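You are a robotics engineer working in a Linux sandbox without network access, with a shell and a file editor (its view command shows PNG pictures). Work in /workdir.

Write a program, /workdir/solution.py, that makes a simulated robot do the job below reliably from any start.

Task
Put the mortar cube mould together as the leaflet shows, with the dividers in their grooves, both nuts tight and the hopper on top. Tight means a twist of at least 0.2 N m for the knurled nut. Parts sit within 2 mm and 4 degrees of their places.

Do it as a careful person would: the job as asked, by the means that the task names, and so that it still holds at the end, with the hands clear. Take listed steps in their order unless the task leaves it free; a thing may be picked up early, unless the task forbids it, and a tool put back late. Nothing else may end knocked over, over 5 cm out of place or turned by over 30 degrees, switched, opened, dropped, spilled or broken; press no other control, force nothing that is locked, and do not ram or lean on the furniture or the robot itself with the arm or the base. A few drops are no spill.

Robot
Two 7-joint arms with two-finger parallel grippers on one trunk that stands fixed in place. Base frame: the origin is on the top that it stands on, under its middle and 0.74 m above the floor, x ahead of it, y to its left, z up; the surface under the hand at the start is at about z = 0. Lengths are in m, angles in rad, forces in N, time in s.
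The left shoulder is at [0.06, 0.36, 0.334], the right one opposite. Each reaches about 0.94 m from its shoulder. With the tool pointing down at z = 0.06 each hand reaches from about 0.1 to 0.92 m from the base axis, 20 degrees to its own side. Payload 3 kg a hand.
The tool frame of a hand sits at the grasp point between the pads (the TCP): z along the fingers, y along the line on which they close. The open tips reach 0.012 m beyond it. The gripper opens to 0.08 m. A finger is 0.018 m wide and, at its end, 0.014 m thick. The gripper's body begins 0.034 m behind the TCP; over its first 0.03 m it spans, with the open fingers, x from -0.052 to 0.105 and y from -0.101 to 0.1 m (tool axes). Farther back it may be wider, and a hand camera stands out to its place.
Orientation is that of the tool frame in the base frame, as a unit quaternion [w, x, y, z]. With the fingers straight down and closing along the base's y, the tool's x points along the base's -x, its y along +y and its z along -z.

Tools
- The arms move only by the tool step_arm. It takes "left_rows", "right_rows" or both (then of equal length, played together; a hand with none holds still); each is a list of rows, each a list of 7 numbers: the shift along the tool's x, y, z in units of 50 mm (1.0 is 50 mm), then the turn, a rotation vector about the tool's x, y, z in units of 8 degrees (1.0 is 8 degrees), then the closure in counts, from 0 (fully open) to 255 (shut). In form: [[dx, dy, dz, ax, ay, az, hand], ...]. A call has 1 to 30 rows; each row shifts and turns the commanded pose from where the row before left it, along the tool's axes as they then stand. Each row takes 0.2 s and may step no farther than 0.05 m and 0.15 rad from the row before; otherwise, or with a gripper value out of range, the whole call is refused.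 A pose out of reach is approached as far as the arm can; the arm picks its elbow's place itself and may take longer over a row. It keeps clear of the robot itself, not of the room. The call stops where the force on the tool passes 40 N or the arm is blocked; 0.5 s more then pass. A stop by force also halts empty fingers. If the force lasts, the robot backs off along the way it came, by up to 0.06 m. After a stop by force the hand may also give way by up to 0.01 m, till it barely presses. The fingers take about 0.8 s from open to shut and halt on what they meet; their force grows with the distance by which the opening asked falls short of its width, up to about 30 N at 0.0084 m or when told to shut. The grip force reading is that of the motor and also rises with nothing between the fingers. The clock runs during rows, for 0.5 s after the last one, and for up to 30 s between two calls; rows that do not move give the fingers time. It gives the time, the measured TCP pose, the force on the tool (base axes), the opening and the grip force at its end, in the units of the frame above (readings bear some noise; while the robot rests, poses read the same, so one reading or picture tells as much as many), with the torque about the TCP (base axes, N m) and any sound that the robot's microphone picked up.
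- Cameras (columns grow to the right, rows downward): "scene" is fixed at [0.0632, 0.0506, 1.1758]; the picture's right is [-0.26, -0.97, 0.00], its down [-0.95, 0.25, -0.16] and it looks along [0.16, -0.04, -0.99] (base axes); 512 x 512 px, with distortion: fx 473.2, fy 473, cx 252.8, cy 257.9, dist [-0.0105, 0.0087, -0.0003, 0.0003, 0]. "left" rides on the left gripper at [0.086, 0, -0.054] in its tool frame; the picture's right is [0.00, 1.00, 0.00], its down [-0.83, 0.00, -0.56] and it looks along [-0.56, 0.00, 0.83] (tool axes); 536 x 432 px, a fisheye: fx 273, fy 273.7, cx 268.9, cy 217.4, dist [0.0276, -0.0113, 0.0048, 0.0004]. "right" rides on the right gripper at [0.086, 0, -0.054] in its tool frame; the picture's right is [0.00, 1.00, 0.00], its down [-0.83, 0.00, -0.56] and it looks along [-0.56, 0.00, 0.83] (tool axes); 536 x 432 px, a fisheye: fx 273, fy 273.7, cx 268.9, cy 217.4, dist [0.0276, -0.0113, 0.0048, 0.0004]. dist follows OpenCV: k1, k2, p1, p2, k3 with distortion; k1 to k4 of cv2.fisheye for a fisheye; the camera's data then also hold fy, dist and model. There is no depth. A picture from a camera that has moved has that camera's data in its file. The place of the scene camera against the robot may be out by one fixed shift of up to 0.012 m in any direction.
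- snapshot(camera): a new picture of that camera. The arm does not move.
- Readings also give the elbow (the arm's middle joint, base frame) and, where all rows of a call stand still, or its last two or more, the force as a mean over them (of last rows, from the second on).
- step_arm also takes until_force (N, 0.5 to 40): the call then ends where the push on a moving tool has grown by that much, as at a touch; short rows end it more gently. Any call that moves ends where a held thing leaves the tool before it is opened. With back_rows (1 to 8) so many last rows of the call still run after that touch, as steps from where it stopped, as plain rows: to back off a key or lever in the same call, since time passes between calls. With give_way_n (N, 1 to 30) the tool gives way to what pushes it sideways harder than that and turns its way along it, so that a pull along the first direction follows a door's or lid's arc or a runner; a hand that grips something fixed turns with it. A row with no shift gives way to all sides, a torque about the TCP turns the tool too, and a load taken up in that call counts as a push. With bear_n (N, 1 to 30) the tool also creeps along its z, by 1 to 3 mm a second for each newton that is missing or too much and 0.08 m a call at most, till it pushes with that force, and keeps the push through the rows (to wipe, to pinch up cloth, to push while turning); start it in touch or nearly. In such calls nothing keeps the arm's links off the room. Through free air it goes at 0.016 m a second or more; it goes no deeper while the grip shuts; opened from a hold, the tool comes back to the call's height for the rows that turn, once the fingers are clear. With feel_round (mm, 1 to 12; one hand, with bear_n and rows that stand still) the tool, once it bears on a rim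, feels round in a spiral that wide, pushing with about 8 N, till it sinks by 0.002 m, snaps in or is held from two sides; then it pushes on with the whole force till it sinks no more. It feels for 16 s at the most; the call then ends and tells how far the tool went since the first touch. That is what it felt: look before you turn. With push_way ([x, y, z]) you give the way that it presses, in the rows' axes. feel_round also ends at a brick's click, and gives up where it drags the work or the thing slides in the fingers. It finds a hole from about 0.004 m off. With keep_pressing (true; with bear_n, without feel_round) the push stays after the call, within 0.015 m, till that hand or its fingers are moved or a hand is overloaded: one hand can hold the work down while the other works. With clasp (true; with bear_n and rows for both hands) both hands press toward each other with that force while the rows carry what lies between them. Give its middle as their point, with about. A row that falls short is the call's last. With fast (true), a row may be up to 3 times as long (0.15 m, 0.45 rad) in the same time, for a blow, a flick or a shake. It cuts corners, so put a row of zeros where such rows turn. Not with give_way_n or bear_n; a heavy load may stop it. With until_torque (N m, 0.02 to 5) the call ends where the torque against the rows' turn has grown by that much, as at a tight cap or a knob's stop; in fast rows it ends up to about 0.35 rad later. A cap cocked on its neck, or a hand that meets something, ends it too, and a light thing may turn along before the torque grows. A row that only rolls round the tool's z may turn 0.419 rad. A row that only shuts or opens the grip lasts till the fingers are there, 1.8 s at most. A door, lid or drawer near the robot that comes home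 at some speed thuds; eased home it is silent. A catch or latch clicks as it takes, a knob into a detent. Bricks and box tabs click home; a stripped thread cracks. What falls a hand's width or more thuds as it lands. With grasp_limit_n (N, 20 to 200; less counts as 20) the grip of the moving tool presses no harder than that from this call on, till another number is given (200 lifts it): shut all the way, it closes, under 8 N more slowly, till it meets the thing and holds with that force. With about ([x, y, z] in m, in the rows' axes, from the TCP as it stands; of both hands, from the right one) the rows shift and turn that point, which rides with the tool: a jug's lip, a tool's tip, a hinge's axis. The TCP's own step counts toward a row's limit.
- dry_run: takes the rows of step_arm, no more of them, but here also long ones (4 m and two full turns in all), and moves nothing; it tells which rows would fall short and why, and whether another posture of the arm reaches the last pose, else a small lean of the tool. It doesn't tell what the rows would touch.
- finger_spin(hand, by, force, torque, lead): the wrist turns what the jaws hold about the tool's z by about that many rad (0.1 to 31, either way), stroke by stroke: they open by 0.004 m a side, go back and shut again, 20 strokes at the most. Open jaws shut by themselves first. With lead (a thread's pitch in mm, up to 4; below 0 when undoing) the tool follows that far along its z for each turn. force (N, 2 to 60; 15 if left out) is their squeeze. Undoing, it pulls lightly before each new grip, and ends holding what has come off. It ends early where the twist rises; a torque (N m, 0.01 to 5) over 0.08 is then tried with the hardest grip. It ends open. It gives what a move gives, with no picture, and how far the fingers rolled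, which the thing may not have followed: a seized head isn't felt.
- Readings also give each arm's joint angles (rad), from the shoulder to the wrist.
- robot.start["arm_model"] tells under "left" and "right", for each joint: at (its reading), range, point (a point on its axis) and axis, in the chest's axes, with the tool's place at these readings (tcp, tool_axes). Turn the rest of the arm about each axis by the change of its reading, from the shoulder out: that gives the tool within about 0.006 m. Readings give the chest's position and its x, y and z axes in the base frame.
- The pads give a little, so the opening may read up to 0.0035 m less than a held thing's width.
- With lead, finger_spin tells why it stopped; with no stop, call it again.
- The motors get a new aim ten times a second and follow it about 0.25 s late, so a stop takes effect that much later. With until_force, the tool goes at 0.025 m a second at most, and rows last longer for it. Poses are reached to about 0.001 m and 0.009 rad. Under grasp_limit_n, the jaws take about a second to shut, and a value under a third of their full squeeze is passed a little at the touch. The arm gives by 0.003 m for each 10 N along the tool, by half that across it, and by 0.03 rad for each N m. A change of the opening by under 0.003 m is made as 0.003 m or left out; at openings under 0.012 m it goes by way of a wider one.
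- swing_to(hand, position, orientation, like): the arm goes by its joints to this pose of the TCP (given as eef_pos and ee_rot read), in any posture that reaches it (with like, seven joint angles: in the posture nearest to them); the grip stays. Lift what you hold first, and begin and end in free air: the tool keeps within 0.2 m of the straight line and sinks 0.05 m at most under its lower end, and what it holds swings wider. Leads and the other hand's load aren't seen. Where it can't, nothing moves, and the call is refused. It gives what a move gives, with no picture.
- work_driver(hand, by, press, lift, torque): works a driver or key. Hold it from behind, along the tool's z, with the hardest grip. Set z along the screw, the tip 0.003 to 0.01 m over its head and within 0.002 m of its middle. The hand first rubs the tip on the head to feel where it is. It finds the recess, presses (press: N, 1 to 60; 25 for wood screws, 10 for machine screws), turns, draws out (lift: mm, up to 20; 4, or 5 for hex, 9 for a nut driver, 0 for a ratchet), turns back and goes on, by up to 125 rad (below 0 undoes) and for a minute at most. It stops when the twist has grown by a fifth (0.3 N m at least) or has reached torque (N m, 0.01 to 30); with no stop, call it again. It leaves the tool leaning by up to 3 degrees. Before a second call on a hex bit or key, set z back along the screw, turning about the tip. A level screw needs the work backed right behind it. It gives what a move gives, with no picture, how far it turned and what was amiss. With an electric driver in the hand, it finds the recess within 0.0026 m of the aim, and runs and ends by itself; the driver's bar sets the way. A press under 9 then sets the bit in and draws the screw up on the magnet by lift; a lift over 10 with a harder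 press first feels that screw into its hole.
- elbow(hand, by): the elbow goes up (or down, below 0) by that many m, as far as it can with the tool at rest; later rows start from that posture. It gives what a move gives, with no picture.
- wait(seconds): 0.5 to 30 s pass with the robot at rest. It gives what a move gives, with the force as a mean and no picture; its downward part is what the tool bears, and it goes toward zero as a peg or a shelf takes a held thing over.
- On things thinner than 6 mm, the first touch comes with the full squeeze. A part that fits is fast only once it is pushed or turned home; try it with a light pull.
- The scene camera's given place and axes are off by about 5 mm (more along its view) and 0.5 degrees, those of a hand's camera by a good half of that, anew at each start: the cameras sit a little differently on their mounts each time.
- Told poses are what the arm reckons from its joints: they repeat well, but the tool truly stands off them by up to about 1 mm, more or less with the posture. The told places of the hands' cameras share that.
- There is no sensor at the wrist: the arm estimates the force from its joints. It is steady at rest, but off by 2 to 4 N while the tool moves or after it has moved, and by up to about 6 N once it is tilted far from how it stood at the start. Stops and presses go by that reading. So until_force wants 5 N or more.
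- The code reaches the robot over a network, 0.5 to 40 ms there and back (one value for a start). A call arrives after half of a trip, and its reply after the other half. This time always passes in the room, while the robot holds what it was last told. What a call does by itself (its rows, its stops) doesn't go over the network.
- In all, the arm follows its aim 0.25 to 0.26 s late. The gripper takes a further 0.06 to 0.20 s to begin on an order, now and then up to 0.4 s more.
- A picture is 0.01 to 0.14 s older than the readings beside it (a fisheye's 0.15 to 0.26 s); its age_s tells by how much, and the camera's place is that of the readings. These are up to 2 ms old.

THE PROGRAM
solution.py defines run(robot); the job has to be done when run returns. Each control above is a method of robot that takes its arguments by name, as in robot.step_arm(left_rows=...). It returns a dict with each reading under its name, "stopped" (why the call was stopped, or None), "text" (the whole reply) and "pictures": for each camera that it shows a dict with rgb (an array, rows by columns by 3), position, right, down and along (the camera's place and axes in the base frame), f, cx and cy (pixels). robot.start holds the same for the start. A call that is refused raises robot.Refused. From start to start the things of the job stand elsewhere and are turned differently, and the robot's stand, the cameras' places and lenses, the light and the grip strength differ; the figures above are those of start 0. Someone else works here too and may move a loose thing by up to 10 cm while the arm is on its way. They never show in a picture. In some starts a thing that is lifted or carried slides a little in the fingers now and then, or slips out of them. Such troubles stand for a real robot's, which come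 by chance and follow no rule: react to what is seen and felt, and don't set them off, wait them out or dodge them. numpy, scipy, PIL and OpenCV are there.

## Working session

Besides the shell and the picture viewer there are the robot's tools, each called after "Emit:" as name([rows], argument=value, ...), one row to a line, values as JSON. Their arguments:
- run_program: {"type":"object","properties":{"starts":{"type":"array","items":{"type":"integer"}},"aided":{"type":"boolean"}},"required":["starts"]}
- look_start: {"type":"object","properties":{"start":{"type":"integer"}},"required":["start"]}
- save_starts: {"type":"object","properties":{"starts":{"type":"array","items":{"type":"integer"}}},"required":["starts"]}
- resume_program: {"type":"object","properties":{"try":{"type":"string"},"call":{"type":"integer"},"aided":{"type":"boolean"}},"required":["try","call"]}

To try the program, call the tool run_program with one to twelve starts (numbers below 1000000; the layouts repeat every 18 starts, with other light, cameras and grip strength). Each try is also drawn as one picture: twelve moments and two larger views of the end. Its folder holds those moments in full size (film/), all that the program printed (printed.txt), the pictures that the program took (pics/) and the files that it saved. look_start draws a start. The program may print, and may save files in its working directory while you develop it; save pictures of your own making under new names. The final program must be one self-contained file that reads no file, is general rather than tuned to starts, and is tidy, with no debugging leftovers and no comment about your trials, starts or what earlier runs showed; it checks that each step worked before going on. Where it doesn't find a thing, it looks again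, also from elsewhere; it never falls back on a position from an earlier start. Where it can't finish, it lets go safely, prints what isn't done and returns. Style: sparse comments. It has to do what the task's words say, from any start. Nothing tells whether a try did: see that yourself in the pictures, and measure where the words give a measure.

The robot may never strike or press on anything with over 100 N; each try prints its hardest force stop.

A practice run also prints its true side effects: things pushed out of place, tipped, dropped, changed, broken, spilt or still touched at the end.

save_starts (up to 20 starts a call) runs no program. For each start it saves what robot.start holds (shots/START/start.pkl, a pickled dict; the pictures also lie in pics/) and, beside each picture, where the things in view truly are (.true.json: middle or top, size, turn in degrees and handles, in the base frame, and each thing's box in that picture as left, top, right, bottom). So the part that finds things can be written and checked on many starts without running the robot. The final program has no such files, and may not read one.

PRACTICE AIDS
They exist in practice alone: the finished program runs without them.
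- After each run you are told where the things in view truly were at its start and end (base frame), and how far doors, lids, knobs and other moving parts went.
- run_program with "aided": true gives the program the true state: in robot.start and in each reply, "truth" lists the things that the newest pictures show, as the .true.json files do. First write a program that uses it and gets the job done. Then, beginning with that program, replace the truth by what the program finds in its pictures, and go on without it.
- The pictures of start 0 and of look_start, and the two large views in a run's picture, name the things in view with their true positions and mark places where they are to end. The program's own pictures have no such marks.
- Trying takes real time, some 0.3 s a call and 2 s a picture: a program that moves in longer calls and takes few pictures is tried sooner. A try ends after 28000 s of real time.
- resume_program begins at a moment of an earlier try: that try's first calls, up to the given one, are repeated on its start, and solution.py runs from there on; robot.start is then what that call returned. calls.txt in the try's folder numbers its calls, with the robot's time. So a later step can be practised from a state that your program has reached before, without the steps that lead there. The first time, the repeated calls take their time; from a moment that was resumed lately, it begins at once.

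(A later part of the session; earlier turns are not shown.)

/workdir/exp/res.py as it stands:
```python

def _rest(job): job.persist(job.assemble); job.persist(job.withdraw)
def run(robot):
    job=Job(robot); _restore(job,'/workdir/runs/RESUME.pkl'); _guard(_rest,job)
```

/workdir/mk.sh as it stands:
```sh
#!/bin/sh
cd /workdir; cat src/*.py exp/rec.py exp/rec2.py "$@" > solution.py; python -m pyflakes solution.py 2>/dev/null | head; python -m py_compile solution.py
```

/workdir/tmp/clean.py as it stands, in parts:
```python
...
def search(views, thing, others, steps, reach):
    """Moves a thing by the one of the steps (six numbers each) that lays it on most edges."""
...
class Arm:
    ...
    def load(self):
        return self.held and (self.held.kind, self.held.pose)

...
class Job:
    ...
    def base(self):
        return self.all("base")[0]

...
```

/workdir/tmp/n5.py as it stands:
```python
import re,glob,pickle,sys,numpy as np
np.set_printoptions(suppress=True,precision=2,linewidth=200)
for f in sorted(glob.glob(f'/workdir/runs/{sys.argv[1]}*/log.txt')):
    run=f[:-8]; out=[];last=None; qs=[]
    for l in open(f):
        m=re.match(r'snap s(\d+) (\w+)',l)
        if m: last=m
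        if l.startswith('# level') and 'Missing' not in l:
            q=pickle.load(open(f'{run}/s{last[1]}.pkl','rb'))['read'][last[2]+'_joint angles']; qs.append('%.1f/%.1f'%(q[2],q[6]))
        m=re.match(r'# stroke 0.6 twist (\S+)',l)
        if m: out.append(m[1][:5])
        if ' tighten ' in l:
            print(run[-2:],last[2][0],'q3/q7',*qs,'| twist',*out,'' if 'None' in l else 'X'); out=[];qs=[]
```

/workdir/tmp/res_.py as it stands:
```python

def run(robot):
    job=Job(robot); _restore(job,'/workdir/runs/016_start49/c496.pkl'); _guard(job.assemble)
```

Emit:
run_program(starts=[130,148,131,132,133,134,135,136,141,500003,123456,654321])

```text
start 130: the program ran to its end; ended at 1462 s after 947 calls; force stops 1, the hardest at 40 N; side effects: none; picture: runs/038_start130/film.png
truly, at the start (base frame, m): mould base middle [0.302, 0.294, 0.038], turned 150.0 degrees; mould middle wall middle [0.057, 0.136, 0.02], turned 103.0 degrees; mould side wall middle [0.044, 0.618, 0.02], turned 121.0 degrees; mould side wall middle [0.199, -0.141, 0.02], turned -152.0 degrees; mould divider middle [0.19, 0.567, 0.026], turned -84.0 degrees; mould divider middle [0.194, 0.529, 0.026], turned -84.0 degrees; mould divider middle [0.198, 0.492, 0.026], turned -84.0 degrees; mould divider middle [0.202, 0.454, 0.026], turned -84.0 degrees; clamp bar middle [0.268, 0.642, 0.009], turned 12.0 degrees; mould divider middle [0.291, 0.076, 0.026], turned -80.0 degrees; mould divider middle [0.297, 0.039, 0.026], turned -80.0 degrees; mould divider middle [0.304, 0.001, 0.026], turned -80.0 degrees; mould divider middle [0.311, -0.036, 0.026], turned -80.0 degrees; clamp bar middle [0.319, 0.507, 0.009], turned -104.0 degrees; filling hopper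 middle [0.537, 0.007, 0.02], turned 86.0 degrees; knurled nut middle [0.181, 0.703, 0.009], turned -95.0 degrees
truly, at the end (base frame, m): mould base middle [0.318, 0.262, 0.038], turned 134.0 degrees; mould middle wall middle [0.318, 0.262, 0.035], turned 134.0 degrees; mould side wall middle [0.279, 0.225, 0.035], turned -46.0 degrees; mould side wall middle [0.357, 0.3, 0.035], turned 134.0 degrees; mould divider middle [0.387, 0.229, 0.035], turned -46.0 degrees; mould divider middle [0.354, 0.264, 0.035], turned -46.0 degrees; mould divider middle [0.321, 0.298, 0.035], turned -47.0 degrees; mould divider middle [0.288, 0.334, 0.035], turned 133.0 degrees; clamp bar middle [0.386, 0.191, 0.056], turned -46.0 degrees; mould divider middle [0.249, 0.296, 0.035], turned 134.0 degrees; mould divider middle [0.282, 0.261, 0.035], turned 134.0 degrees; clamp bar middle [0.25, 0.334, 0.056], turned -46.0 degrees; filling hopper middle [0.319, 0.261, 0.068], turned 134.0 degrees; knurled nut middle [0.386, 0.191, 0.074], turned 41.0 degrees; knurled nut middle [0.25, 0.333, 0.074], turned 91.0 degrees
The mould is put together.

start 148: the program ran to its end; ended at 1603 s after 1056 calls; force stops 2, the hardest at 44 N; side effects: none; picture: runs/038_start148/film.png
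truly, at the start (base frame, m): mould base middle [0.302, 0.294, 0.038], turned 150.0 degrees; mould middle wall middle [0.057, 0.136, 0.02], turned 103.0 degrees; mould side wall middle [0.044, 0.618, 0.02], turned 121.0 degrees; mould side wall middle [0.199, -0.141, 0.02], turned -152.0 degrees; mould divider middle [0.19, 0.567, 0.026], turned -84.0 degrees; mould divider middle [0.194, 0.529, 0.026], turned -84.0 degrees; mould divider middle [0.198, 0.492, 0.026], turned -84.0 degrees; mould divider middle [0.202, 0.454, 0.026], turned -84.0 degrees; clamp bar middle [0.268, 0.642, 0.009], turned 12.0 degrees; mould divider middle [0.291, 0.076, 0.026], turned -80.0 degrees; mould divider middle [0.297, 0.039, 0.026], turned -80.0 degrees; mould divider middle [0.304, 0.001, 0.026], turned -80.0 degrees; mould divider middle [0.311, -0.036, 0.026], turned -80.0 degrees; clamp bar middle [0.319, 0.507, 0.009], turned -104.0 degrees; filling hopper middle [0.537, 0.007, 0.02], turned 86.0 degrees; knurled nut middle [0.181, 0.703, 0.009], turned -95.0 degrees
truly, at the end (base frame, m): mould base middle [0.315, 0.271, 0.038], turned 134.0 degrees; mould middle wall middle [0.315, 0.271, 0.035], turned 134.0 degrees; mould side wall middle [0.276, 0.234, 0.035], turned -46.0 degrees; mould side wall middle [0.354, 0.309, 0.035], turned 134.0 degrees; mould divider middle [0.352, 0.274, 0.035], turned -46.0 degrees; mould divider middle [0.317, 0.307, 0.035], turned -46.0 degrees; mould divider middle [0.285, 0.342, 0.035], turned -46.0 degrees; clamp bar middle [0.384, 0.201, 0.056], turned -46.0 degrees; mould divider middle [0.312, 0.235, 0.035], turned -46.0 degrees; mould divider middle [0.245, 0.304, 0.035], turned -46.0 degrees; mould divider middle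 [0.279, 0.27, 0.035], turned -46.0 degrees; clamp bar middle [0.247, 0.341, 0.056], turned -46.0 degrees; filling hopper middle [0.315, 0.271, 0.068], turned 134.0 degrees; knurled nut middle [0.383, 0.201, 0.074], turned 47.0 degrees; knurled nut middle [0.247, 0.342, 0.074], turned 78.0 degrees
The mould is put together.

start 131: the program ran to its end; ended at 1081 s after 741 calls; force stops 0; side effects: none; picture: runs/038_start131/film.png
truly, at the start (base frame, m): mould base middle [0.356, 0.031, 0.038], turned 101.0 degrees; mould middle wall middle [0.239, 0.007, 0.02], turned -76.0 degrees; mould side wall middle [0.138, 0.113, 0.02], turned -95.0 degrees; mould side wall middle [0.128, -0.173, 0.02], turned 105.0 degrees; mould divider middle [0.233, 0.336, 0.026], turned -76.0 degrees; mould divider middle [0.242, 0.299, 0.026], turned -76.0 degrees; mould divider middle [0.252, 0.262, 0.026], turned -76.0 degrees; mould divider middle [0.261, 0.226, 0.026], turned -76.0 degrees; clamp bar middle [0.404, 0.266, 0.009], turned -65.0 degrees; mould divider middle [0.303, -0.161, 0.026], turned -44.0 degrees; mould divider middle [0.33, -0.188, 0.026], turned -44.0 degrees; mould divider middle [0.357, -0.214, 0.026], turned -44.0 degrees; mould divider middle [0.384, -0.241, 0.026], turned -44.0 degrees; clamp bar middle [0.537, 0.384, 0.009], turned 23.0 degrees; filling hopper middle [0.526, -0.235, 0.02], turned 10.0 degrees; knurled nut middle [0.455, 0.202, 0.009], turned 76.0 degrees
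truly, at the end (base frame, m): mould base middle [0.356, 0.031, 0.038], turned 101.0 degrees; mould middle wall middle [0.357, 0.031, 0.035], turned -79.0 degrees; mould side wall middle [0.41, 0.041, 0.035], turned 101.0 degrees; mould side wall middle [0.303, 0.02, 0.035], turned -79.0 degrees; mould divider middle [0.388, 0.013, 0.035], turned -79.0 degrees; mould divider middle [0.397, -0.034, 0.035], turned -78.0 degrees; mould divider middle [0.379, 0.06, 0.035], turned -79.0 degrees; mould divider middle [0.369, 0.106, 0.035], turned 101.0 degrees; clamp bar middle [0.338, 0.127, 0.056], turned 102.0 degrees; mould divider middle [0.335, 0.002, 0.035], turned -79.0 degrees; mould divider middle [0.326, 0.049, 0.035], turned 102.0 degrees; mould divider middle [0.316, 0.096, 0.035], turned -78.0 degrees; mould divider middle [0.345, -0.045, 0.035], turned 102.0 degrees; clamp bar middle [0.376, -0.066, 0.056], turned 101.0 degrees; filling hopper middle [0.356, 0.031, 0.068], turned -78.0 degrees; knurled nut middle [0.375, -0.065, 0.074], turned -141.0 degrees
The mould is put together.

start 132: the program ran to its end; ended at 1179 s after 791 calls; force stops 0; side effects: none; picture: runs/038_start132/film.png
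truly, at the start (base frame, m): mould base middle [0.328, 0.091, 0.038], turned -101.0 degrees; mould middle wall middle [0.163, 0.009, 0.02], turned -93.0 degrees; mould side wall middle [0.007, 0.188, 0.02], turned -49.0 degrees; mould side wall middle [0.252, -0.173, 0.02], turned 94.0 degrees; mould divider middle [0.233, 0.416, 0.026], turned -90.0 degrees; mould divider middle [0.234, 0.378, 0.026], turned -90.0 degrees; mould divider middle [0.234, 0.34, 0.026], turned -90.0 degrees; mould divider middle [0.234, 0.302, 0.026], turned -90.0 degrees; clamp bar middle [0.353, 0.307, 0.009], turned -119.0 degrees; mould divider middle [0.101, -0.007, 0.026], turned -94.0 degrees; mould divider middle [0.098, -0.045, 0.026], turned -94.0 degrees; mould divider middle [0.096, -0.082, 0.026], turned -94.0 degrees; mould divider middle [0.094, -0.12, 0.026], turned -94.0 degrees; clamp bar middle [0.459, 0.477, 0.009], turned 141.0 degrees; filling hopper middle [0.42, -0.262, 0.02], turned -4.0 degrees; knurled nut middle [0.349, 0.425, 0.009], turned 110.0 degrees
truly, at the end (base frame, m): mould base middle [0.327, 0.091, 0.038], turned -101.0 degrees; mould middle wall middle [0.328, 0.091, 0.035], turned -101.0 degrees; mould side wall middle [0.275, 0.101, 0.035], turned -101.0 degrees; mould side wall middle [0.381, 0.082, 0.035], turned 79.0 degrees; mould divider middle [0.297, 0.073, 0.035], turned 79.0 degrees; mould divider middle [0.315, 0.167, 0.035], turned 79.0 degrees; mould divider middle [0.341, 0.016, 0.035], turned -100.0 degrees; mould divider middle [0.359, 0.11, 0.035], turned -100.0 degrees; clamp bar middle [0.346, 0.188, 0.056], turned -101.0 degrees; mould divider middle [0.289, 0.026, 0.035], turned 79.0 degrees; mould divider middle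 [0.305, 0.12, 0.035], turned 79.0 degrees; mould divider middle [0.35, 0.063, 0.035], turned -101.0 degrees; mould divider middle [0.368, 0.157, 0.035], turned -101.0 degrees; clamp bar middle [0.31, -0.005, 0.056], turned -100.0 degrees; filling hopper middle [0.328, 0.092, 0.068], turned -101.0 degrees; knurled nut middle [0.346, 0.188, 0.074], turned 3.0 degrees
The mould is put together.

start 133: the program ran to its end; ended at 1321 s after 955 calls; force stops 0; side effects: none; picture: runs/038_start133/film.png
truly, at the start (base frame, m): mould base middle [0.375, -0.057, 0.038], turned 114.0 degrees; mould middle wall middle [0.193, 0.007, 0.02], turned -77.0 degrees; mould side wall middle [0.079, 0.146, 0.02], turned -63.0 degrees; mould side wall middle [0.23, -0.266, 0.02], turned -80.0 degrees; mould divider middle [0.273, 0.23, 0.026], turned -90.0 degrees; mould divider middle [0.273, 0.192, 0.026], turned -90.0 degrees; mould divider middle [0.273, 0.154, 0.026], turned -90.0 degrees; mould divider middle [0.273, 0.116, 0.026], turned -90.0 degrees; clamp bar middle [0.442, 0.194, 0.009], turned 0.0 degrees; mould divider middle [0.387, -0.277, 0.026], turned -80.0 degrees; mould divider middle [0.394, -0.315, 0.026], turned -80.0 degrees; mould divider middle [0.401, -0.352, 0.026], turned -80.0 degrees; mould divider middle [0.408, -0.389, 0.026], turned -80.0 degrees; clamp bar middle [0.352, 0.285, 0.009], turned -150.0 degrees; filling hopper middle [0.543, -0.308, 0.02], turned -62.0 degrees; knurled nut middle [0.243, 0.348, 0.009], turned 175.0 degrees
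truly, at the end (base frame, m): mould base middle [0.374, -0.057, 0.038], turned 114.0 degrees; mould middle wall middle [0.374, -0.057, 0.035], turned -65.0 degrees; mould side wall middle [0.424, -0.035, 0.035], turned 114.0 degrees; mould side wall middle [0.325, -0.08, 0.035], turned -66.0 degrees; mould divider middle [0.32, -0.003, 0.035], turned 115.0 degrees; mould divider middle [0.36, -0.09, 0.035], turned 115.0 degrees; mould divider middle [0.34, -0.046, 0.035], turned -65.0 degrees; mould divider middle [0.379, -0.134, 0.035], turned -65.0 degrees; clamp bar middle [0.415, -0.146, 0.056], turned 114.0 degrees; mould divider middle [0.368, 0.019, 0.035], turned -65.0 degrees; mould divider middle [0.409, -0.068, 0.035], turned -66.0 degrees; mould divider middle [0.429, -0.112, 0.035], turned 114.0 degrees; mould divider middle [0.389, -0.024, 0.035], turned 114.0 degrees; clamp bar middle [0.334, 0.032, 0.056], turned 114.0 degrees; filling hopper middle [0.375, -0.057, 0.068], turned 115.0 degrees; knurled nut middle [0.415, -0.147, 0.074], turned -149.0 degrees
The mould is put together.

start 134: the program ran to its end; ended at 1145 s after 794 calls; force stops 0; side effects: none; picture: runs/038_start134/film.png
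truly, at the start (base frame, m): mould base middle [0.348, 0.07, 0.038], turned 55.0 degrees; mould middle wall middle [0.18, 0.015, 0.02], turned -80.0 degrees; mould side wall middle [0.009, 0.171, 0.02], turned 176.0 degrees; mould side wall middle [0.204, -0.302, 0.02], turned 139.0 degrees; mould divider middle [0.23, 0.398, 0.026], turned -79.0 degrees; mould divider middle [0.237, 0.361, 0.026], turned -79.0 degrees; mould divider middle [0.244, 0.324, 0.026], turned -79.0 degrees; mould divider middle [0.252, 0.286, 0.026], turned -79.0 degrees; clamp bar middle [0.352, 0.246, 0.009], turned -75.0 degrees; mould divider middle [0.331, -0.117, 0.026], turned -79.0 degrees; mould divider middle [0.338, -0.154, 0.026], turned -79.0 degrees; mould divider middle [0.345, -0.192, 0.026], turned -79.0 degrees; mould divider middle [0.352, -0.229, 0.026], turned -79.0 degrees; clamp bar middle [0.414, 0.519, 0.009], turned -132.0 degrees; filling hopper middle [0.508, -0.213, 0.02], turned -169.0 degrees; knurled nut middle [0.444, 0.327, 0.009], turned -149.0 degrees
truly, at the end (base frame, m): mould base middle [0.348, 0.07, 0.038], turned 55.0 degrees; mould middle wall middle [0.348, 0.07, 0.035], turned -125.0 degrees; mould side wall middle [0.392, 0.039, 0.035], turned 55.0 degrees; mould side wall middle [0.304, 0.101, 0.035], turned -125.0 degrees; mould divider middle [0.329, -0.005, 0.035], turned -125.0 degrees; mould divider middle [0.357, 0.035, 0.035], turned -125.0 degrees; mould divider middle [0.384, 0.074, 0.035], turned -125.0 degrees; mould divider middle [0.412, 0.114, 0.035], turned -125.0 degrees; clamp bar middle [0.405, 0.151, 0.056], turned -125.0 degrees; mould divider middle [0.312, 0.067, 0.035], turned 54.0 degrees; mould divider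 middle [0.284, 0.027, 0.035], turned -125.0 degrees; mould divider middle [0.367, 0.144, 0.035], turned 55.0 degrees; mould divider middle [0.34, 0.106, 0.035], turned 55.0 degrees; clamp bar middle [0.291, -0.01, 0.056], turned -125.0 degrees; filling hopper middle [0.349, 0.07, 0.068], turned 55.0 degrees; knurled nut middle [0.292, -0.01, 0.074], turned 11.0 degrees
The mould is put together.

start 135: the program ran to its end; ended at 1126 s after 782 calls; force stops 0; side effects: none; picture: runs/038_start135/film.png
truly, at the start (base frame, m): mould base middle [0.371, -0.099, 0.038], turned -1.0 degrees; mould middle wall middle [0.175, -0.107, 0.02], turned -85.0 degrees; mould side wall middle [0.16, 0.174, 0.02], turned -91.0 degrees; mould side wall middle [0.109, -0.112, 0.02], turned 100.0 degrees; mould divider middle [0.328, 0.164, 0.026], turned -65.0 degrees; mould divider middle [0.344, 0.129, 0.026], turned -65.0 degrees; mould divider middle [0.361, 0.095, 0.026], turned -65.0 degrees; mould divider middle [0.377, 0.061, 0.026], turned -65.0 degrees; clamp bar middle [0.575, 0.248, 0.009], turned -171.0 degrees; mould divider middle [0.299, -0.284, 0.026], turned -101.0 degrees; mould divider middle [0.292, -0.322, 0.026], turned -101.0 degrees; mould divider middle [0.285, -0.359, 0.026], turned -101.0 degrees; mould divider middle [0.278, -0.396, 0.026], turned -101.0 degrees; clamp bar middle [0.471, 0.064, 0.009], turned -14.0 degrees; filling hopper middle [0.419, -0.34, 0.02], turned -92.0 degrees; knurled nut middle [0.319, 0.309, 0.009], turned -158.0 degrees
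truly, at the end (base frame, m): mould base middle [0.372, -0.099, 0.038], turned -2.0 degrees; mould middle wall middle [0.372, -0.099, 0.035], turned -1.0 degrees; mould side wall middle [0.37, -0.153, 0.035], turned -1.0 degrees; mould side wall middle [0.373, -0.045, 0.035], turned 179.0 degrees; mould divider middle [0.397, -0.073, 0.035], turned -2.0 degrees; mould divider middle [0.445, -0.074, 0.035], turned 178.0 degrees; mould divider middle [0.3, -0.07, 0.035], turned 179.0 degrees; mould divider middle [0.348, -0.071, 0.035], turned -1.0 degrees; clamp bar middle [0.274, -0.097, 0.056], turned 178.0 degrees; mould divider middle [0.347, -0.126, 0.035], turned -2.0 degrees; mould divider middle [0.443, -0.128, 0.035], turned 178.0 degrees; mould divider middle [0.299, -0.125, 0.035], turned 178.0 degrees; mould divider middle [0.395, -0.126, 0.035], turned 179.0 degrees; clamp bar middle [0.47, -0.102, 0.056], turned -1.0 degrees; filling hopper middle [0.372, -0.1, 0.068], turned -1.0 degrees; knurled nut middle [0.274, -0.096, 0.074], turned 125.0 degrees
The mould is put together.

start 136: the program ran to its end; ended at 1395 s after 961 calls; force stops 0; side effects: none; picture: runs/038_start136/film.png
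truly, at the start (base frame, m): mould base middle [0.427, 0.004, 0.038], turned -94.0 degrees; mould middle wall middle [0.157, -0.08, 0.02], turned 90.0 degrees; mould side wall middle [0.234, 0.243, 0.02], turned -84.0 degrees; mould side wall middle [0.259, -0.129, 0.02], turned -89.0 degrees; mould divider middle [0.315, 0.284, 0.026], turned -74.0 degrees; mould divider middle [0.325, 0.247, 0.026], turned -74.0 degrees; mould divider middle [0.335, 0.211, 0.026], turned -74.0 degrees; mould divider middle [0.346, 0.174, 0.026], turned -74.0 degrees; clamp bar middle [0.352, 0.393, 0.009], turned -99.0 degrees; mould divider middle [0.326, -0.175, 0.026], turned -85.0 degrees; mould divider middle [0.33, -0.213, 0.026], turned -85.0 degrees; mould divider middle [0.333, -0.251, 0.026], turned -85.0 degrees; mould divider middle [0.336, -0.289, 0.026], turned -85.0 degrees; filling hopper middle [0.484, -0.265, 0.02], turned -88.0 degrees; knurled nut middle [0.143, 0.193, 0.009], turned 13.0 degrees; knurled nut middle [0.461, 0.269, 0.009], turned 168.0 degrees
truly, at the end (base frame, m): mould base middle [0.427, 0.004, 0.038], turned -94.0 degrees; mould middle wall middle [0.427, 0.004, 0.035], turned -94.0 degrees; mould side wall middle [0.481, 0.001, 0.035], turned 86.0 degrees; mould side wall middle [0.373, 0.008, 0.035], turned -94.0 degrees; mould divider middle [0.449, -0.069, 0.035], turned -93.0 degrees; mould divider middle [0.455, 0.027, 0.035], turned 87.0 degrees; mould divider middle [0.459, 0.075, 0.035], turned -93.0 degrees; mould divider middle [0.452, -0.021, 0.035], turned -93.0 degrees; clamp bar middle [0.42, -0.094, 0.056], turned -94.0 degrees; mould divider middle [0.405, 0.078, 0.035], turned -94.0 degrees; mould divider middle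 [0.402, 0.03, 0.035], turned -94.0 degrees; mould divider middle [0.399, -0.018, 0.035], turned -94.0 degrees; mould divider middle [0.395, -0.066, 0.035], turned -94.0 degrees; clamp bar middle [0.434, 0.102, 0.056], turned -94.0 degrees; filling hopper middle [0.428, 0.004, 0.068], turned -94.0 degrees; knurled nut middle [0.42, -0.093, 0.074], turned 17.0 degrees
The mould is put together.

start 141: the program ran to its end; ended at 1714 s after 1165 calls; force stops 0; side effects: none; picture: runs/038_start141/film.png
truly, at the start (base frame, m): mould base middle [0.425, 0.218, 0.038], turned -103.0 degrees; mould middle wall middle [0.273, 0.277, 0.02], turned -92.0 degrees; mould side wall middle [0.138, 0.494, 0.02], turned -32.0 degrees; mould side wall middle [0.157, 0.091, 0.02], turned -124.0 degrees; mould divider middle [0.302, 0.544, 0.026], turned -83.0 degrees; mould divider middle [0.307, 0.507, 0.026], turned -83.0 degrees; mould divider middle [0.311, 0.469, 0.026], turned -83.0 degrees; mould divider middle [0.316, 0.431, 0.026], turned -83.0 degrees; clamp bar middle [0.432, 0.455, 0.009], turned -80.0 degrees; mould divider middle [0.28, 0.029, 0.026], turned -83.0 degrees; mould divider middle [0.285, -0.009, 0.026], turned -83.0 degrees; mould divider middle [0.29, -0.047, 0.026], turned -83.0 degrees; mould divider middle [0.295, -0.084, 0.026], turned -83.0 degrees; clamp bar middle [0.466, 0.545, 0.009], turned 87.0 degrees; filling hopper middle [0.449, -0.059, 0.02], turned -70.0 degrees; knurled nut middle [0.173, 0.244, 0.009], turned 165.0 degrees
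truly, at the end (base frame, m): mould base middle [0.425, 0.218, 0.038], turned -103.0 degrees; mould middle wall middle [0.426, 0.218, 0.035], turned 77.0 degrees; mould side wall middle [0.373, 0.23, 0.035], turned -103.0 degrees; mould side wall middle [0.478, 0.206, 0.035], turned 77.0 degrees; mould divider middle [0.436, 0.142, 0.035], turned -103.0 degrees; mould divider middle [0.457, 0.236, 0.035], turned -103.0 degrees; mould divider middle [0.468, 0.283, 0.035], turned -103.0 degrees; mould divider middle [0.446, 0.189, 0.035], turned -103.0 degrees; clamp bar middle [0.448, 0.314, 0.056], turned -103.0 degrees; mould divider middle [0.382, 0.154, 0.035], turned -103.0 degrees; mould divider middle [0.415, 0.295, 0.035], turned 77.0 degrees; mould divider middle [0.394, 0.201, 0.035], turned 77.0 degrees; mould divider middle [0.405, 0.247, 0.035], turned 77.0 degrees; clamp bar middle [0.403, 0.122, 0.056], turned 77.0 degrees; filling hopper middle [0.426, 0.218, 0.068], turned 77.0 degrees; knurled nut middle [0.447, 0.314, 0.074], turned 17.0 degrees
The mould is put together.

start 500003: the program ran to its end; ended at 1078 s after 733 calls; force stops 0; side effects: none; picture: runs/038_start500003/film.png
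truly, at the start (base frame, m): mould base middle [0.409, -0.161, 0.038], turned -79.0 degrees; mould middle wall middle [0.143, -0.061, 0.02], turned -50.0 degrees; mould side wall middle [0.181, 0.191, 0.02], turned -161.0 degrees; mould side wall middle [0.311, -0.486, 0.02], turned -47.0 degrees; mould divider middle [0.35, 0.138, 0.026], turned -92.0 degrees; mould divider middle [0.349, 0.1, 0.026], turned -92.0 degrees; mould divider middle [0.348, 0.062, 0.026], turned -92.0 degrees; mould divider middle [0.347, 0.024, 0.026], turned -92.0 degrees; clamp bar middle [0.227, -0.272, 0.009], turned 89.0 degrees; mould divider middle [0.41, -0.362, 0.026], turned -77.0 degrees; mould divider middle [0.418, -0.399, 0.026], turned -77.0 degrees; mould divider middle [0.426, -0.436, 0.026], turned -77.0 degrees; mould divider middle [0.435, -0.473, 0.026], turned -77.0 degrees; clamp bar middle [0.538, 0.134, 0.009], turned -97.0 degrees; filling hopper middle [0.542, -0.414, 0.02], turned 102.0 degrees; knurled nut middle [0.217, -0.198, 0.009], turned 34.0 degrees
truly, at the end (base frame, m): mould base middle [0.409, -0.161, 0.038], turned -79.0 degrees; mould middle wall middle [0.409, -0.161, 0.035], turned 101.0 degrees; mould side wall middle [0.356, -0.171, 0.035], turned -79.0 degrees; mould side wall middle [0.462, -0.151, 0.035], turned 101.0 degrees; mould divider middle [0.432, -0.132, 0.035], turned 101.0 degrees; mould divider middle [0.396, -0.237, 0.035], turned 101.0 degrees; mould divider middle [0.422, -0.085, 0.035], turned -79.0 degrees; mould divider middle [0.441, -0.18, 0.035], turned 100.0 degrees; clamp bar middle [0.427, -0.258, 0.056], turned -79.0 degrees; mould divider middle [0.387, -0.189, 0.035], turned 101.0 degrees; mould divider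 middle [0.378, -0.143, 0.035], turned -79.0 degrees; mould divider middle [0.369, -0.096, 0.035], turned -79.0 degrees; mould divider middle [0.449, -0.227, 0.035], turned -79.0 degrees; clamp bar middle [0.391, -0.065, 0.056], turned 101.0 degrees; filling hopper middle [0.409, -0.161, 0.068], turned 101.0 degrees; knurled nut middle [0.391, -0.065, 0.074], turned -51.0 degrees
The mould is put together.

start 123456: the program ran to its end; ended at 1115 s after 778 calls; force stops 0; side effects: none; picture: runs/038_start123456/film.png
truly, at the start (base frame, m): mould base middle [0.391, 0.224, 0.038], turned -86.0 degrees; mould middle wall middle [0.251, 0.217, 0.02], turned 89.0 degrees; mould side wall middle [0.171, 0.563, 0.02], turned 133.0 degrees; mould side wall middle [0.221, -0.16, 0.02], turned 98.0 degrees; mould divider middle [0.37, 0.508, 0.026], turned -97.0 degrees; mould divider middle [0.365, 0.47, 0.026], turned -97.0 degrees; mould divider middle [0.36, 0.433, 0.026], turned -97.0 degrees; mould divider middle [0.355, 0.395, 0.026], turned -97.0 degrees; clamp bar middle [0.129, 0.222, 0.009], turned -86.0 degrees; mould divider middle [0.313, 0.022, 0.026], turned -86.0 degrees; mould divider middle [0.316, -0.015, 0.026], turned -86.0 degrees; mould divider middle [0.319, -0.053, 0.026], turned -86.0 degrees; mould divider middle [0.322, -0.091, 0.026], turned -86.0 degrees; clamp bar middle [0.523, 0.518, 0.009], turned -143.0 degrees; filling hopper middle [0.508, -0.116, 0.02], turned -170.0 degrees; knurled nut middle [0.448, 0.418, 0.009], turned -78.0 degrees
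truly, at the end (base frame, m): mould base middle [0.391, 0.224, 0.038], turned -86.0 degrees; mould middle wall middle [0.391, 0.224, 0.035], turned -86.0 degrees; mould side wall middle [0.337, 0.221, 0.035], turned -86.0 degrees; mould side wall middle [0.445, 0.228, 0.035], turned 94.0 degrees; mould divider middle [0.369, 0.151, 0.035], turned -86.0 degrees; mould divider middle [0.366, 0.199, 0.035], turned -86.0 degrees; mould divider middle [0.363, 0.247, 0.035], turned -86.0 degrees; mould divider middle [0.36, 0.295, 0.035], turned -87.0 degrees; clamp bar middle [0.385, 0.323, 0.056], turned 94.0 degrees; mould divider middle [0.416, 0.25, 0.035], turned -86.0 degrees; mould divider middle [0.414, 0.298, 0.035], turned 93.0 degrees; mould divider middle [0.423, 0.154, 0.035], turned 93.0 degrees; mould divider middle [0.42, 0.202, 0.035], turned 93.0 degrees; clamp bar middle [0.398, 0.126, 0.056], turned -86.0 degrees; filling hopper middle [0.391, 0.225, 0.068], turned 94.0 degrees; knurled nut middle [0.385, 0.322, 0.074], turned -142.0 degrees
The mould is put together.

start 654321: the program ran to its end; ended at 1235 s after 874 calls; force stops 1, the hardest at 40 N; side effects: none; picture: runs/038_start654321/film.png
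truly, at the start (base frame, m): mould base middle [0.455, 0.046, 0.038], turned 93.0 degrees; mould middle wall middle [0.209, 0.142, 0.02], turned 168.0 degrees; mould side wall middle [0.285, 0.359, 0.02], turned -91.0 degrees; mould side wall middle [0.164, -0.063, 0.02], turned 64.0 degrees; mould divider middle [0.352, 0.374, 0.026], turned -95.0 degrees; mould divider middle [0.349, 0.336, 0.026], turned -95.0 degrees; mould divider middle [0.346, 0.299, 0.026], turned -95.0 degrees; mould divider middle [0.343, 0.261, 0.026], turned -95.0 degrees; clamp bar middle [0.482, 0.277, 0.009], turned -35.0 degrees; mould divider middle [0.313, -0.185, 0.026], turned -97.0 degrees; mould divider middle [0.309, -0.223, 0.026], turned -97.0 degrees; mould divider middle [0.304, -0.26, 0.026], turned -97.0 degrees; mould divider middle [0.3, -0.298, 0.026], turned -97.0 degrees; clamp bar middle [0.179, 0.279, 0.009], turned -21.0 degrees; filling hopper middle [0.482, -0.314, 0.02], turned -82.0 degrees; knurled nut middle [0.613, 0.275, 0.009], turned 37.0 degrees
truly, at the end (base frame, m): mould base middle [0.455, 0.046, 0.038], turned 93.0 degrees; mould middle wall middle [0.455, 0.046, 0.035], turned -87.0 degrees; mould side wall middle [0.401, 0.043, 0.035], turned -87.0 degrees; mould side wall middle [0.509, 0.049, 0.035], turned 93.0 degrees; mould divider middle [0.483, 0.024, 0.035], turned -87.0 degrees; mould divider middle [0.478, 0.12, 0.035], turned -87.0 degrees; mould divider middle [0.487, -0.024, 0.035], turned -86.0 degrees; mould divider middle [0.432, -0.027, 0.035], turned 93.0 degrees; clamp bar middle [0.45, 0.144, 0.056], turned 93.0 degrees; mould divider middle [0.481, 0.071, 0.035], turned 93.0 degrees; mould divider middle [0.43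, 0.02, 0.035], turned -86.0 degrees; mould divider middle [0.424, 0.116, 0.035], turned -87.0 degrees; mould divider middle [0.427, 0.068, 0.035], turned -87.0 degrees; clamp bar middle [0.461, -0.051, 0.056], turned 93.0 degrees; filling hopper middle [0.455, 0.047, 0.068], turned 93.0 degrees; knurled nut middle [0.45, 0.144, 0.073], turned 138.0 degrees
The mould is put together.
```

```bash
cd /workdir && for r in runs/038_start*; do echo "== $r"; grep -n "TROUBLE\|passed its limit\|## centred\|seated hopper" $r/log.txt | sed -e 's/(the readings.*//' -e 's/ TROUBLE//' -e 's/Missing//' -e 's/the force on the tool passed its//' | cut -c1-170; done; python tmp/n5.py 038 | sed 's/q3.*|//' | paste -sd';'
```

```text
== runs/038_start123456
277:## c201 ('the divider slipped out of the fingers')
1101:## centred None 0.4
1107:## seated hopper  [-0.1 0.3 0.0][-0.1 0.1 0.1] [0.99 2599.23]
== runs/038_start130
68:c64 116s step_arm l n=17  p=[415.4 298.4 34.9] F=[-1.3 -2.7 -1.9] Tz=-0.1 w=0.0 | stopped in row 8 (left hand):  limit at 40 N 
675:## c489 Slid('the divider has slid in the fingers')
1304:## centred None 0.3
1310:## seated hopper  [-0.8 0.1 0.0][-0.5 -0.0 -0.1] [0.85 2578.41]
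== runs/038_start131
229:## c169 ('the divider slipped out of the fingers')
1053:## centred None -0.1
1059:## seated hopper  [-0.4 0.1 -0.3][0.3 0.4 0.0] [0.86 2625.18]
== runs/038_start132
196:## c150 Slid('the side wall has slid in the fingers')
1115:## centred None 0.0
1121:## seated hopper  [0.3 -0.2 -0.6][-0.3 0.2 -0.2] [0.95 2068.22]
== runs/038_start133
373:## c263 Slid('the divider has slid in the fingers')
1341:## centred None 0.0
1347:## seated hopper  [-0.1 -0.2 -0.2][-0.1 -0.0 0.0] [0.98 2508.57]
== runs/038_start134
1125:## centred None -0.1
1131:## seated hopper  [-0.1 -0.1 -0.5][0.0 0.0 -0.0] [0.95 2535.67]
== runs/038_start135
1107:## centred None 0.2
1113:## seated hopper  [0.1 0.1 -0.1][0.1 0.0 0.0] [0.86 2574.12]
== runs/038_start136
573:## c387 Slid('the divider has slid in the fingers')
645:## c427 Trouble('the divider does not go in')
1364:## centred None -0.5
1370:## seated hopper  [0.0 0.2 -0.6][-0.2 0.1 -0.1] [0.92 2364.10]
== runs/038_start141
134:## c106 ('the side wall slipped out of the fingers')
248:## c194 ('the side wall is not where it was')
340:## c264 ('the side wall is not where it was')
572:## c424 Slid('the divider has slid in the fingers')
644:## c464 Trouble('the divider does not go in')
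680:## c490 ('the divider slipped out of the fingers')
771:## c555 Slid('the divider has slid in the fingers')
1038:## c723 Trouble('the divider does not go in')
1210:## c837 ('the clamp bar slipped out of the fingers')
1654:## centred None -0.5
1660:## seated hopper  [-0.2 0.0 -0.0][0.3 0.1 -0.0] [0.94 2315.29]
== runs/038_start148
68:c64 118s step_arm l n=17  p=[414.3 305.5 34.4] F=[0.0 -1.5 0.5] Tz=0.21 w=0.0 | stopped in row 6 (left hand):  limit at 40 N 
99:## c92 Trouble('the base does not slide')
108:c100 181s step_arm l n=17  p=[259.4 390.3 36.2] F=[1.8 0.7 0.2] Tz=0.12 w=0.0 | stopped in row 12 (left hand):  limit at 44 N 
661:## c481 Slid('the divider has slid in the fingers')
733:## c521 Trouble('the divider does not go in')
1409:## c1008 ('the hopper is not where it was')
1467:## centred None 0.3
1473:## seated hopper  [0.3 0.2 0.0][0.0 0.3 -0.0] [0.89 2531.97]
== runs/038_start500003
1050:## centred None 0.1
1056:## seated hopper  [0.1 0.4 0.2][-0.4 0.0 0.1] [0.90 2414.70]
== runs/038_start654321
322:## c228 Slid('the divider has slid in the fingers')
426:## c293 Slid('the divider has slid in the fingers')
673:## c456 ('the clamp bar is not where it was')
909:## c628 ('the nut slipped out of the fingers')
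960:c671 950s step_arm l n=12 until_force=9 p=[556.2 276.9 24.8] F=[-1.0 2.2 -2.9] Tz=0.02 w=0.0254 | stopped in row 12 (left hand):  limit at 40 N 
1230:## centred None -0.3
1236:## seated hopper  [0.9 -0.1 0.0][-0.4 -0.2 0.1] [0.98 2563.68]
56 l  twist 0.27 0.29 ;56 r  twist 0.28 ;30 l  twist 0.30 ;30 l  twist 0.40 ;31 l  twist 0.41 ;31 r  twist 0.43 ;32 l  twist 0.09 0.46 ;32 r  twist 0.56 ;33 r  twist -0.01 0.13 0.21 0.14 0.23 0.17 0.25 0.08 0.22 ;33 r  twist 0.05 0.16 0.17 0.22 0.27 0.25 0.19 0.14 0.17 0.25 ;34 l  twist 0.22 0.01 0.32 ;34 l  twist 0.10 0.06 0.25 0.22 0.30 ;35 r  twist 0.23 0.10 0.27 0.06 0.26 0.31 ;35 r  twist -0.03 0.30 ;36 l  twist 0.08 0.24 0.35 ;36 l  twist 0.02 0.16 0.06 0.54 ;41 l  twist 0.40 ;41 r  twist 0.18 0.33 ;48 l  twist 0.37 ;48 l  twist 0.01 0.04 0.15 0.45 ;03 l  twist 0.29 ;03 l  twist 0.34 ;21 l  twist -0.07 0.68 ;21 l  twist 0.00 0.50 
```

```bash
cd /workdir && python - <<'E'
import re,pickle,glob
L=open('runs/038_start133/log.txt').read().split('\n')
i=[k for k,l in enumerate(L) if l.startswith('# level')][0]; out=''
for l in L[i:]:
    if l.startswith('# level'): out+='\n'+l[8:12]+': '
    m=re.search(r'Tz=(\S+) w=(\S+)',l)
    if m and 'step_arm' in l: out+=('T' if 'until_torque' in l else 'a' if 'until_force' in l else 'g' if float(m[2])<0.03 else 'o')+m[1]+' '
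    if l.startswith('# stroke'): out+='['+l[9:12]+'] '
    if l.startswith('## c') and 'tighten' in l: break
print(out)
for r in sorted(glob.glob('runs/03[78]_start*')):
    f={}
    for s in sorted(glob.glob(r+'/s[0-9]*.pkl'))[20::3]:
        p=pickle.load(open(s,'rb'))['read']
        for h in('left','right'):
            if 0.005<p[h+'_gripper_width']<0.027: f[h]=max(f.get(h,0),p[h+'_gripper_force'])
    print(r[9:],f,end='; ')
E
echo; sed -n 950,964p runs/038_start654321/log.txt | grep -v "snap\|wait" | cut -c1-150; grep -l finger_spin runs/*/log.txt | head; grep -h finger_spin runs/*/log.txt | cut -c1-420 | head -8
```

```text
71.4: a0.0 
71.0: a-0.06 g-0.05 T-0.06 o-0.04 [3.8] a-0.02 g-0.06 T-0.01 o0.01 [3.8] a-0.02 g-0.04 T-0.09 o-0.13 [3.8] a-0.01 a-0.08 g-0.06 T-0.06 o-0.03 [3.8] 
69.0: a-0.1 g-0.11 T0.06 o0.05 [3.8] a-0.07 a-0.02 g-0.01 T0.09 o0.09 [3.8] a0.05 g0.07 T0.06 o0.03 [3.8] a-0.08 g-0.11 T-0.07 o-0.01 [3.8] 
66.4: a0.01 a-0.01 g0.03 T-0.03 T-0.01 T-0.06 T0.01 o0.02 [0.6] a-0.08 g-0.03 T-0.11 o-0.12 [3.3] a0.01 a0.03 g0.04 T0.16 o0.16 [3.3] a0.03 g0.02 T-0.04 o-0.15 [3.3] 
65.4: a-0.01 g0.06 T0.05 T-0.11 T0.14 T0.16 o0.03 [0.6] a0.06 g0.0 T0.17 o-0.07 [3.5] 
65.2: a0.02 a-0.03 g-0.1 T0.01 T-0.11 T0.27 T0.09 o0.06 [0.6] a0.06 g0.05 T0.25 o0.02 [2.3] 
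65.0: a0.09 g0.12 T-0.08 T-0.01 T0.17 T0.18 o0.04 [0.6] a-0.16 g-0.05 T0.06 o0.04 [1.9] 
64.9: a-0.02 g0.02 T0.22 T-0.02 T0.23 T0.1 o0.0 [0.6] a-0.09 a-0.15 g-0.11 T0.11 o0.07 [1.9] 
65.1: a-0.15 g-0.08 T0.03 T-0.02 T0.14 T0.12 o-0.03 [0.6] a0.01 g0.01 T0.19 o0.11 [1.9] 
64.9: a0.04 g0.01 T0.14 T0.12 T0.16 T-0.05 o-0.09 [0.6] a-0.08 g0.03 T-0.03 o-0.08 [1.9] 
64.8: a0.01 a-0.06 g-0.07 T0.18 T0.03 T0.1 T0.18 o0.1 [0.6] a-0.04 g0.0 T0.07 o0.0 [1.9] 
64.8: a0.05 g0.0 T0.05 T-0.05 T0.09 T-0.04 o-0.13 [0.6] a-0.05 g-0.12 T0.16 o0.06 [1.2] o-0.09 
start108 {'right': 29.4, 'left': 29.3}; start109 {'left': 27.0, 'right': 26.4}; start110 {'left': 26.7, 'right': 26.8}; start111 {'right': 26.3, 'left': 26.1}; start112 {'right': 32.3, 'left': 32.6}; start114 {'right': 40.5, 'left': 40.3}; start119 {'left': 34.3, 'right': 34.3}; start120 {'right': 24.4, 'left': 24.3}; start121 {'left': 25.5, 'right': 25.6}; start122 {'right': 40.3, 'left': 40.4}; start124 {'right': 43.3, 'left': 43.4}; start125 {'left': 42.3, 'right': 42.4}; start123456 {'right': 22.6, 'left': 22.3}; start130 {'right': 26.6, 'left': 26.6}; start131 {'left': 31.8, 'right': 31.1}; start132 {'right': 39.5, 'left': 39.6}; start133 {'right': 22.6, 'left': 22.5}; start134 {'left': 20.5, 'right': 20.5}; start135 {'left': 23.5, 'right': 23.2}; start136 {'left': 24.4, 'right': 24.3}; start141 {'right': 35.4, 'left': 35.5}; start148 {'right': 33.4, 'left': 33.7}; start500003 {'left': 28.6, 'right': 28.3}; start654321 {'right': 44.4, 'left': 44.3}; 
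c663 939s swing_to l n=0  p=[536.0 258.9 121.9] F=[-1.0 0.6 -1.9] Tz=0.03 w=0.0254 J=[0.17 0.29 -0.05 2.26 0.42 0.88 1.12] dq=0.00
c664 941s swing_to l n=0  p=[529.0 316.0 123.5] F=[2.1 3.4 -0.8] Tz=0.1 w=0.0254 J=[1.18 0.41 -1.00 2.37 0.18 0.73 1.11] dq=0.02
c665 943s swing_to l n=0  p=[556.5 276.5 86.2] F=[-0.5 1.0 -0.1] Tz=-0.05 w=0.0254 J=[1.39 0.70 -1.00 2.54 0.09 0.03 1.25] dq=0.07
# feel nut [0.2 -0.4 -0.3][0.0 0.1 0.0] 0.66
c668 946s step_arm l n=5 until_force=9 p=[556.1 277.0 45.7] F=[0.1 1.0 -1.4] Tz=0.08 w=0.0254
# feel nut [0.3 -0.5 -0.1][0.0 0.1 0.0] 0.63
c671 950s step_arm l n=12 until_force=9 p=[556.2 276.9 24.8] F=[-1.0 2.2 -2.9] Tz=0.02 w=0.0254 | stopped in row 12 (left hand): the force on the tool
c672 951s step_arm l n=1  p=[556.2 276.9 24.7] F=[-1.4 1.7 -2.3] Tz=0.03 w=0.0484
c673 952s step_arm l n=3  p=[556.0 277.3 85.8] F=[1.3 0.4 -1.8] Tz=0.07 w=0.0484
runs/011_start21/log.txt
runs/012_start21/log.txt
runs/025_start66/log.txt
c29 614s finger_spin l n=0 by=1.5 lead=1 torque=0.3 p=[460.2 -53.4 90.2] F=[1.5 1.0 1.4] Tz=-0.23 w=0.0413 | fingers rolled: 1.501 / strokes: 2
c32 624s finger_spin l n=0 by=3.14 lead=1 torque=0.3 p=[459.9 -51.7 90.1] F=[-0.4 -0.5 -0.1] Tz=-0.32 w=0.0408 | fingers rolled: 3.142 / strokes: 2
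c35 654s finger_spin l n=0 by=6.28 lead=1 torque=0.3 p=[459.8 -52.2 89.5] F=[1.4 -0.9 -0.5] Tz=-0.38 w=0.0408 | fingers rolled: 6.283 / strokes: 3
c28 757s finger_spin l n=0 by=31 lead=1 torque=0.3 p=[460.1 -51.8 83.8] F=[0.6 0.6 0.5] Tz=-0.36 w=0.0412 | fingers rolled: 20.071 / strokes: 7
c349 1315s finger_spin r n=0 by=1 torque=0.3 force=60 lead=1 p=[384.5 321.9 83.6] F=[-1.2 -0.1 -0.6] Tz=-0.04 w=0.0408 | fingers rolled: 0.995 / strokes: 1
c351 1322s finger_spin r n=0 by=1 torque=0.6 force=60 lead=1 p=[385.0 321.8 83.5] F=[0.7 -0.5 -2.1] Tz=-0.01 w=0.04 | fingers rolled: 0.995 / strokes: 1
```

```bash
cd /workdir && cat > tmp/n6.py <<'E'
import re,pickle,glob,sys,numpy as np
rows=[];free=[]
for r in sorted(sum((glob.glob(f'runs/{b}_start*') for b in sys.argv[1:]),[])):
    g=0
    for s in sorted(glob.glob(r+'/s[0-9]*.pkl'))[20:90:4]:
        p=pickle.load(open(s,'rb'))['read']
        for h in('left','right'):
            if 0.005<p[h+'_gripper_width']<0.027: g=max(g,p[h+'_gripper_force'])
    T=[];base=[];tight=[];lev=99;W=[]
    for l in open(r+'/log.txt'):
        if l.startswith('# level'): lev=float(l[8:12])
        m=re.search(r'Tz=(\S+) w=(\S+)',l)
        if m and 'step_arm' in l and lev<99:
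            if 'until_torque' in l: T.append((lev,float(m[1]),float(m[2])))
            else: base.append(float(m[1]))
        if l.startswith('## c') and 'tighten' in l:
            b=np.mean(base[-12:]); tight+=[t-b for v,t,w in T if v<65.7]; W+=[w for v,t,w in T if v<65.7]; free+=[t-np.mean(base[:24]) for v,t,w in T if v>68.5]; T=[];base=[];lev=99
    if tight: rows.append((g,r[5:],np.array(tight),np.array(W)))
print('free: mean %.3f sd %.3f'%(np.mean(free),np.std(free)))
rows.sort(key=lambda x:x[0])
for lo,hi in((0,23),(23,26),(26,30),(30,38),(38,50)):
    t=np.concatenate([x[2] for x in rows if lo<=x[0]<hi]); w=np.concatenate([x[3] for x in rows if lo<=x[0]<hi]); print(lo,hi,len(t),'mean %.2f sd %.2f'%(t.mean(),t.std()),np.percentile(t,(10,50,75,90,100)).round(2),np.percentile(w,(0,50,100)))
print([x[0] for x in rows])
E
python tmp/n6.py 023 032 037 038; cat res.sh; cat exp/n11.py | head -40; grep "tighten" runs/038_start134/log.txt runs/038_start133/log.txt; ls exp
```

```text
#!/bin/sh
# res.sh 010_start21/c505 [extra.py]
cd /workdir; sed "s#RESUME#$1#" exp/res.py > tmp/res_.py; shift; ./mk.sh tmp/res_.py "$@"

def run(robot):
    job=Job(robot); _restore(job,'/workdir/runs/032_start55/c485.pkl'); self=job
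    def test():
        real=SHAPES['nut']; F=frame((0,0,0.017))@pitched(np.pi); fl=Shape(1.5); fl.join(real,F)
        nut=min(job.all('nut'),key=lambda t:np.linalg.norm(t.xy-(.375,.232)))
        SHAPES['nut']=nut.shape=fl; nut.pose=nut.pose@F; nut.astray=True
        def turn():
            while nut.pose[2,2]<.9 or nut.hand: job.advance()
        job.persist(turn)
        _log('## turned over',_calls[0])
        SHAPES['nut']=nut.shape=real
        job.recover(Missing(nut))
        job.persist(job.assemble); job.persist(job.withdraw)
    _guard(test)
runs/038_start134/log.txt:## c614 tighten None cpu 2
runs/038_start134/log.txt:## c763 tighten None cpu 3
runs/038_start133/log.txt:## c680 tighten None cpu 3
runs/038_start133/log.txt:## c921 tighten None cpu 4
dev.py
dims.py
e1.py
e10.py
e2.py
e3.py
e4.py
e5.py
e6.py
e7.py
e8.py
e9.py
lib0.py
mos.py
n1.py
n10.py
n11.py
n2.py
n3.py
n4.py
n6.py
n7.py
n8.py
n9.py
rec.py
rec2.py
res.py
shapes_dev.py
t_anchor.py
t_anchor2.py
t_cal.py
t_e4.py
t_feel.py
t_find.py
t_hunt.py
t_job.py
t_kin.py
t_mast.py
t_plan.py
t_survey.py
zoom.py
numpy/_core/fromnumeric.py:3860: RuntimeWarning: Mean of empty slice.
  return _methods._mean(a, axis=axis, dtype=dtype,
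numpy/_core/_methods.py:144: RuntimeWarning: invalid value encountered in scalar divide
  ret = ret.dtype.type(ret / rcount)
Traceback (most recent call last):
  File "/workdir/tmp/n6.py", line 11, in <module>
    if l.startswith('# level'): lev=float(l[8:12])
                                    ~~~~~^^^^^^^^^
ValueError: could not convert string to float: 'Miss'
```

```bash
cd /workdir && sed -i "s/if l.startswith('# level'): lev/if l.startswith('# level') and l[8].isdigit(): lev/" tmp/n6.py && python -W ignore tmp/n6.py 023 032 037 038; awk '/^c56[0-9] /||/^c6(0[0-9]|1[0-4]) /' runs/038_start134/log.txt | tail -17 | cut -c1-130
```

```text
free: mean 0.016 sd 0.112
0 23 151 mean 0.13 sd 0.11 [-0.02  0.13  0.2   0.26  0.44] [0.0258 0.0263 0.0267]
23 26 181 mean 0.14 sd 0.13 [-0.02  0.13  0.23  0.29  0.57] [0.0257 0.0262 0.0267]
26 30 174 mean 0.17 sd 0.13 [0.   0.19 0.27 0.34 0.44] [0.0257 0.0262 0.0267]
30 38 115 mean 0.22 sd 0.16 [0.01 0.22 0.36 0.4  0.64] [0.0255 0.026  0.0265]
38 50 120 mean 0.24 sd 0.17 [0.   0.24 0.38 0.47 0.6 ] [0.0255 0.0259 0.0264]
[20.5, 21.4, 22.3, 22.4, 22.7, 23.4, 24.2, 24.4, 24.4, 24.6, 25.5, 26.1, 26.2, 26.3, 26.5, 26.5, 26.6, 27.3, 27.6, 28.6, 29.0, 29.2, 31.3, 31.5, 31.8, 32.4, 33.2, 34.3, 35.4, 35.6, 35.7, 36.4, 39.3, 39.5, 39.5, 40.7, 41.0, 41.4, 42.4, 42.6, 42.6, 43.2, 44.3, 44.4, 44.5]
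c567 816s step_arm l n=1  p=[291.5 -9.7 83.8] F=[3.3 1.0 0.2] Tz=0.06 w=0.0262
c568 819s step_arm l n=10 until_torque=0.9 p=[291.8 -9.4 83.1] F=[1.8 2.6 1.6] Tz=0.09 w=0.0259
c569 820s step_arm l n=1  p=[291.6 -9.5 82.7] F=[0.7 1.4 -0.7] Tz=0.14 w=0.0418
c600 864s step_arm l n=1  p=[292.8 -9.6 81.9] F=[0.2 1.4 -0.7] Tz=-0.03 w=0.0424
c601 865s wait l n=0 seconds=0.5 p=[292.8 -9.6 81.9] F=[0.2 1.5 -0.7] Tz=-0.03 w=0.0424
c603 867s step_arm l n=6 until_force=10 p=[292.1 -9.8 82.2] F=[0.6 1.2 -1.2] Tz=0.03 w=0.0424
c604 869s step_arm l n=1  p=[292.2 -9.8 82.3] F=[1.2 1.2 -1.2] Tz=0.04 w=0.0262
c605 870s step_arm l n=2 until_torque=0.9 p=[292.1 -10.1 82.2] F=[1.2 0.8 -1.5] Tz=0.28 w=0.0259
c606 871s step_arm l n=2 until_torque=0.9 p=[292.2 -9.4 82.2] F=[-2.5 1.8 -0.4] Tz=0.24 w=0.0265
c607 872s step_arm l n=2 until_torque=0.9 p=[292.3 -9.3 82.1] F=[-0.6 1.2 -1.0] Tz=-0.01 w=0.0265
c608 872s step_arm l n=2 until_torque=0.9 p=[292.2 -9.5 82.1] F=[0.1 0.0 -0.8] Tz=-0.03 w=0.0259
c609 873s step_arm l n=1  p=[293.1 -9.6 82.0] F=[0.1 1.1 -0.7] Tz=-0.04 w=0.0418
c610 875s step_arm l n=6 until_force=10 p=[292.3 -9.3 82.0] F=[0.3 1.2 0.2] Tz=0.18 w=0.0418
c611 876s step_arm l n=1  p=[292.3 -10.0 81.9] F=[1.4 2.7 0.3] Tz=0.16 w=0.0262
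c612 878s step_arm l n=7 until_torque=0.9 p=[292.0 -9.9 82.0] F=[0.4 2.7 -0.9] Tz=0.07 w=0.0267
c613 879s step_arm l n=1  p=[293.0 -10.2 81.8] F=[0.8 1.8 -0.4] Tz=-0.02 w=0.0416
c614 880s step_arm l n=2  p=[292.9 -9.7 127.1] F=[1.0 0.8 -1.8] Tz=0.07 w=0.0416
```

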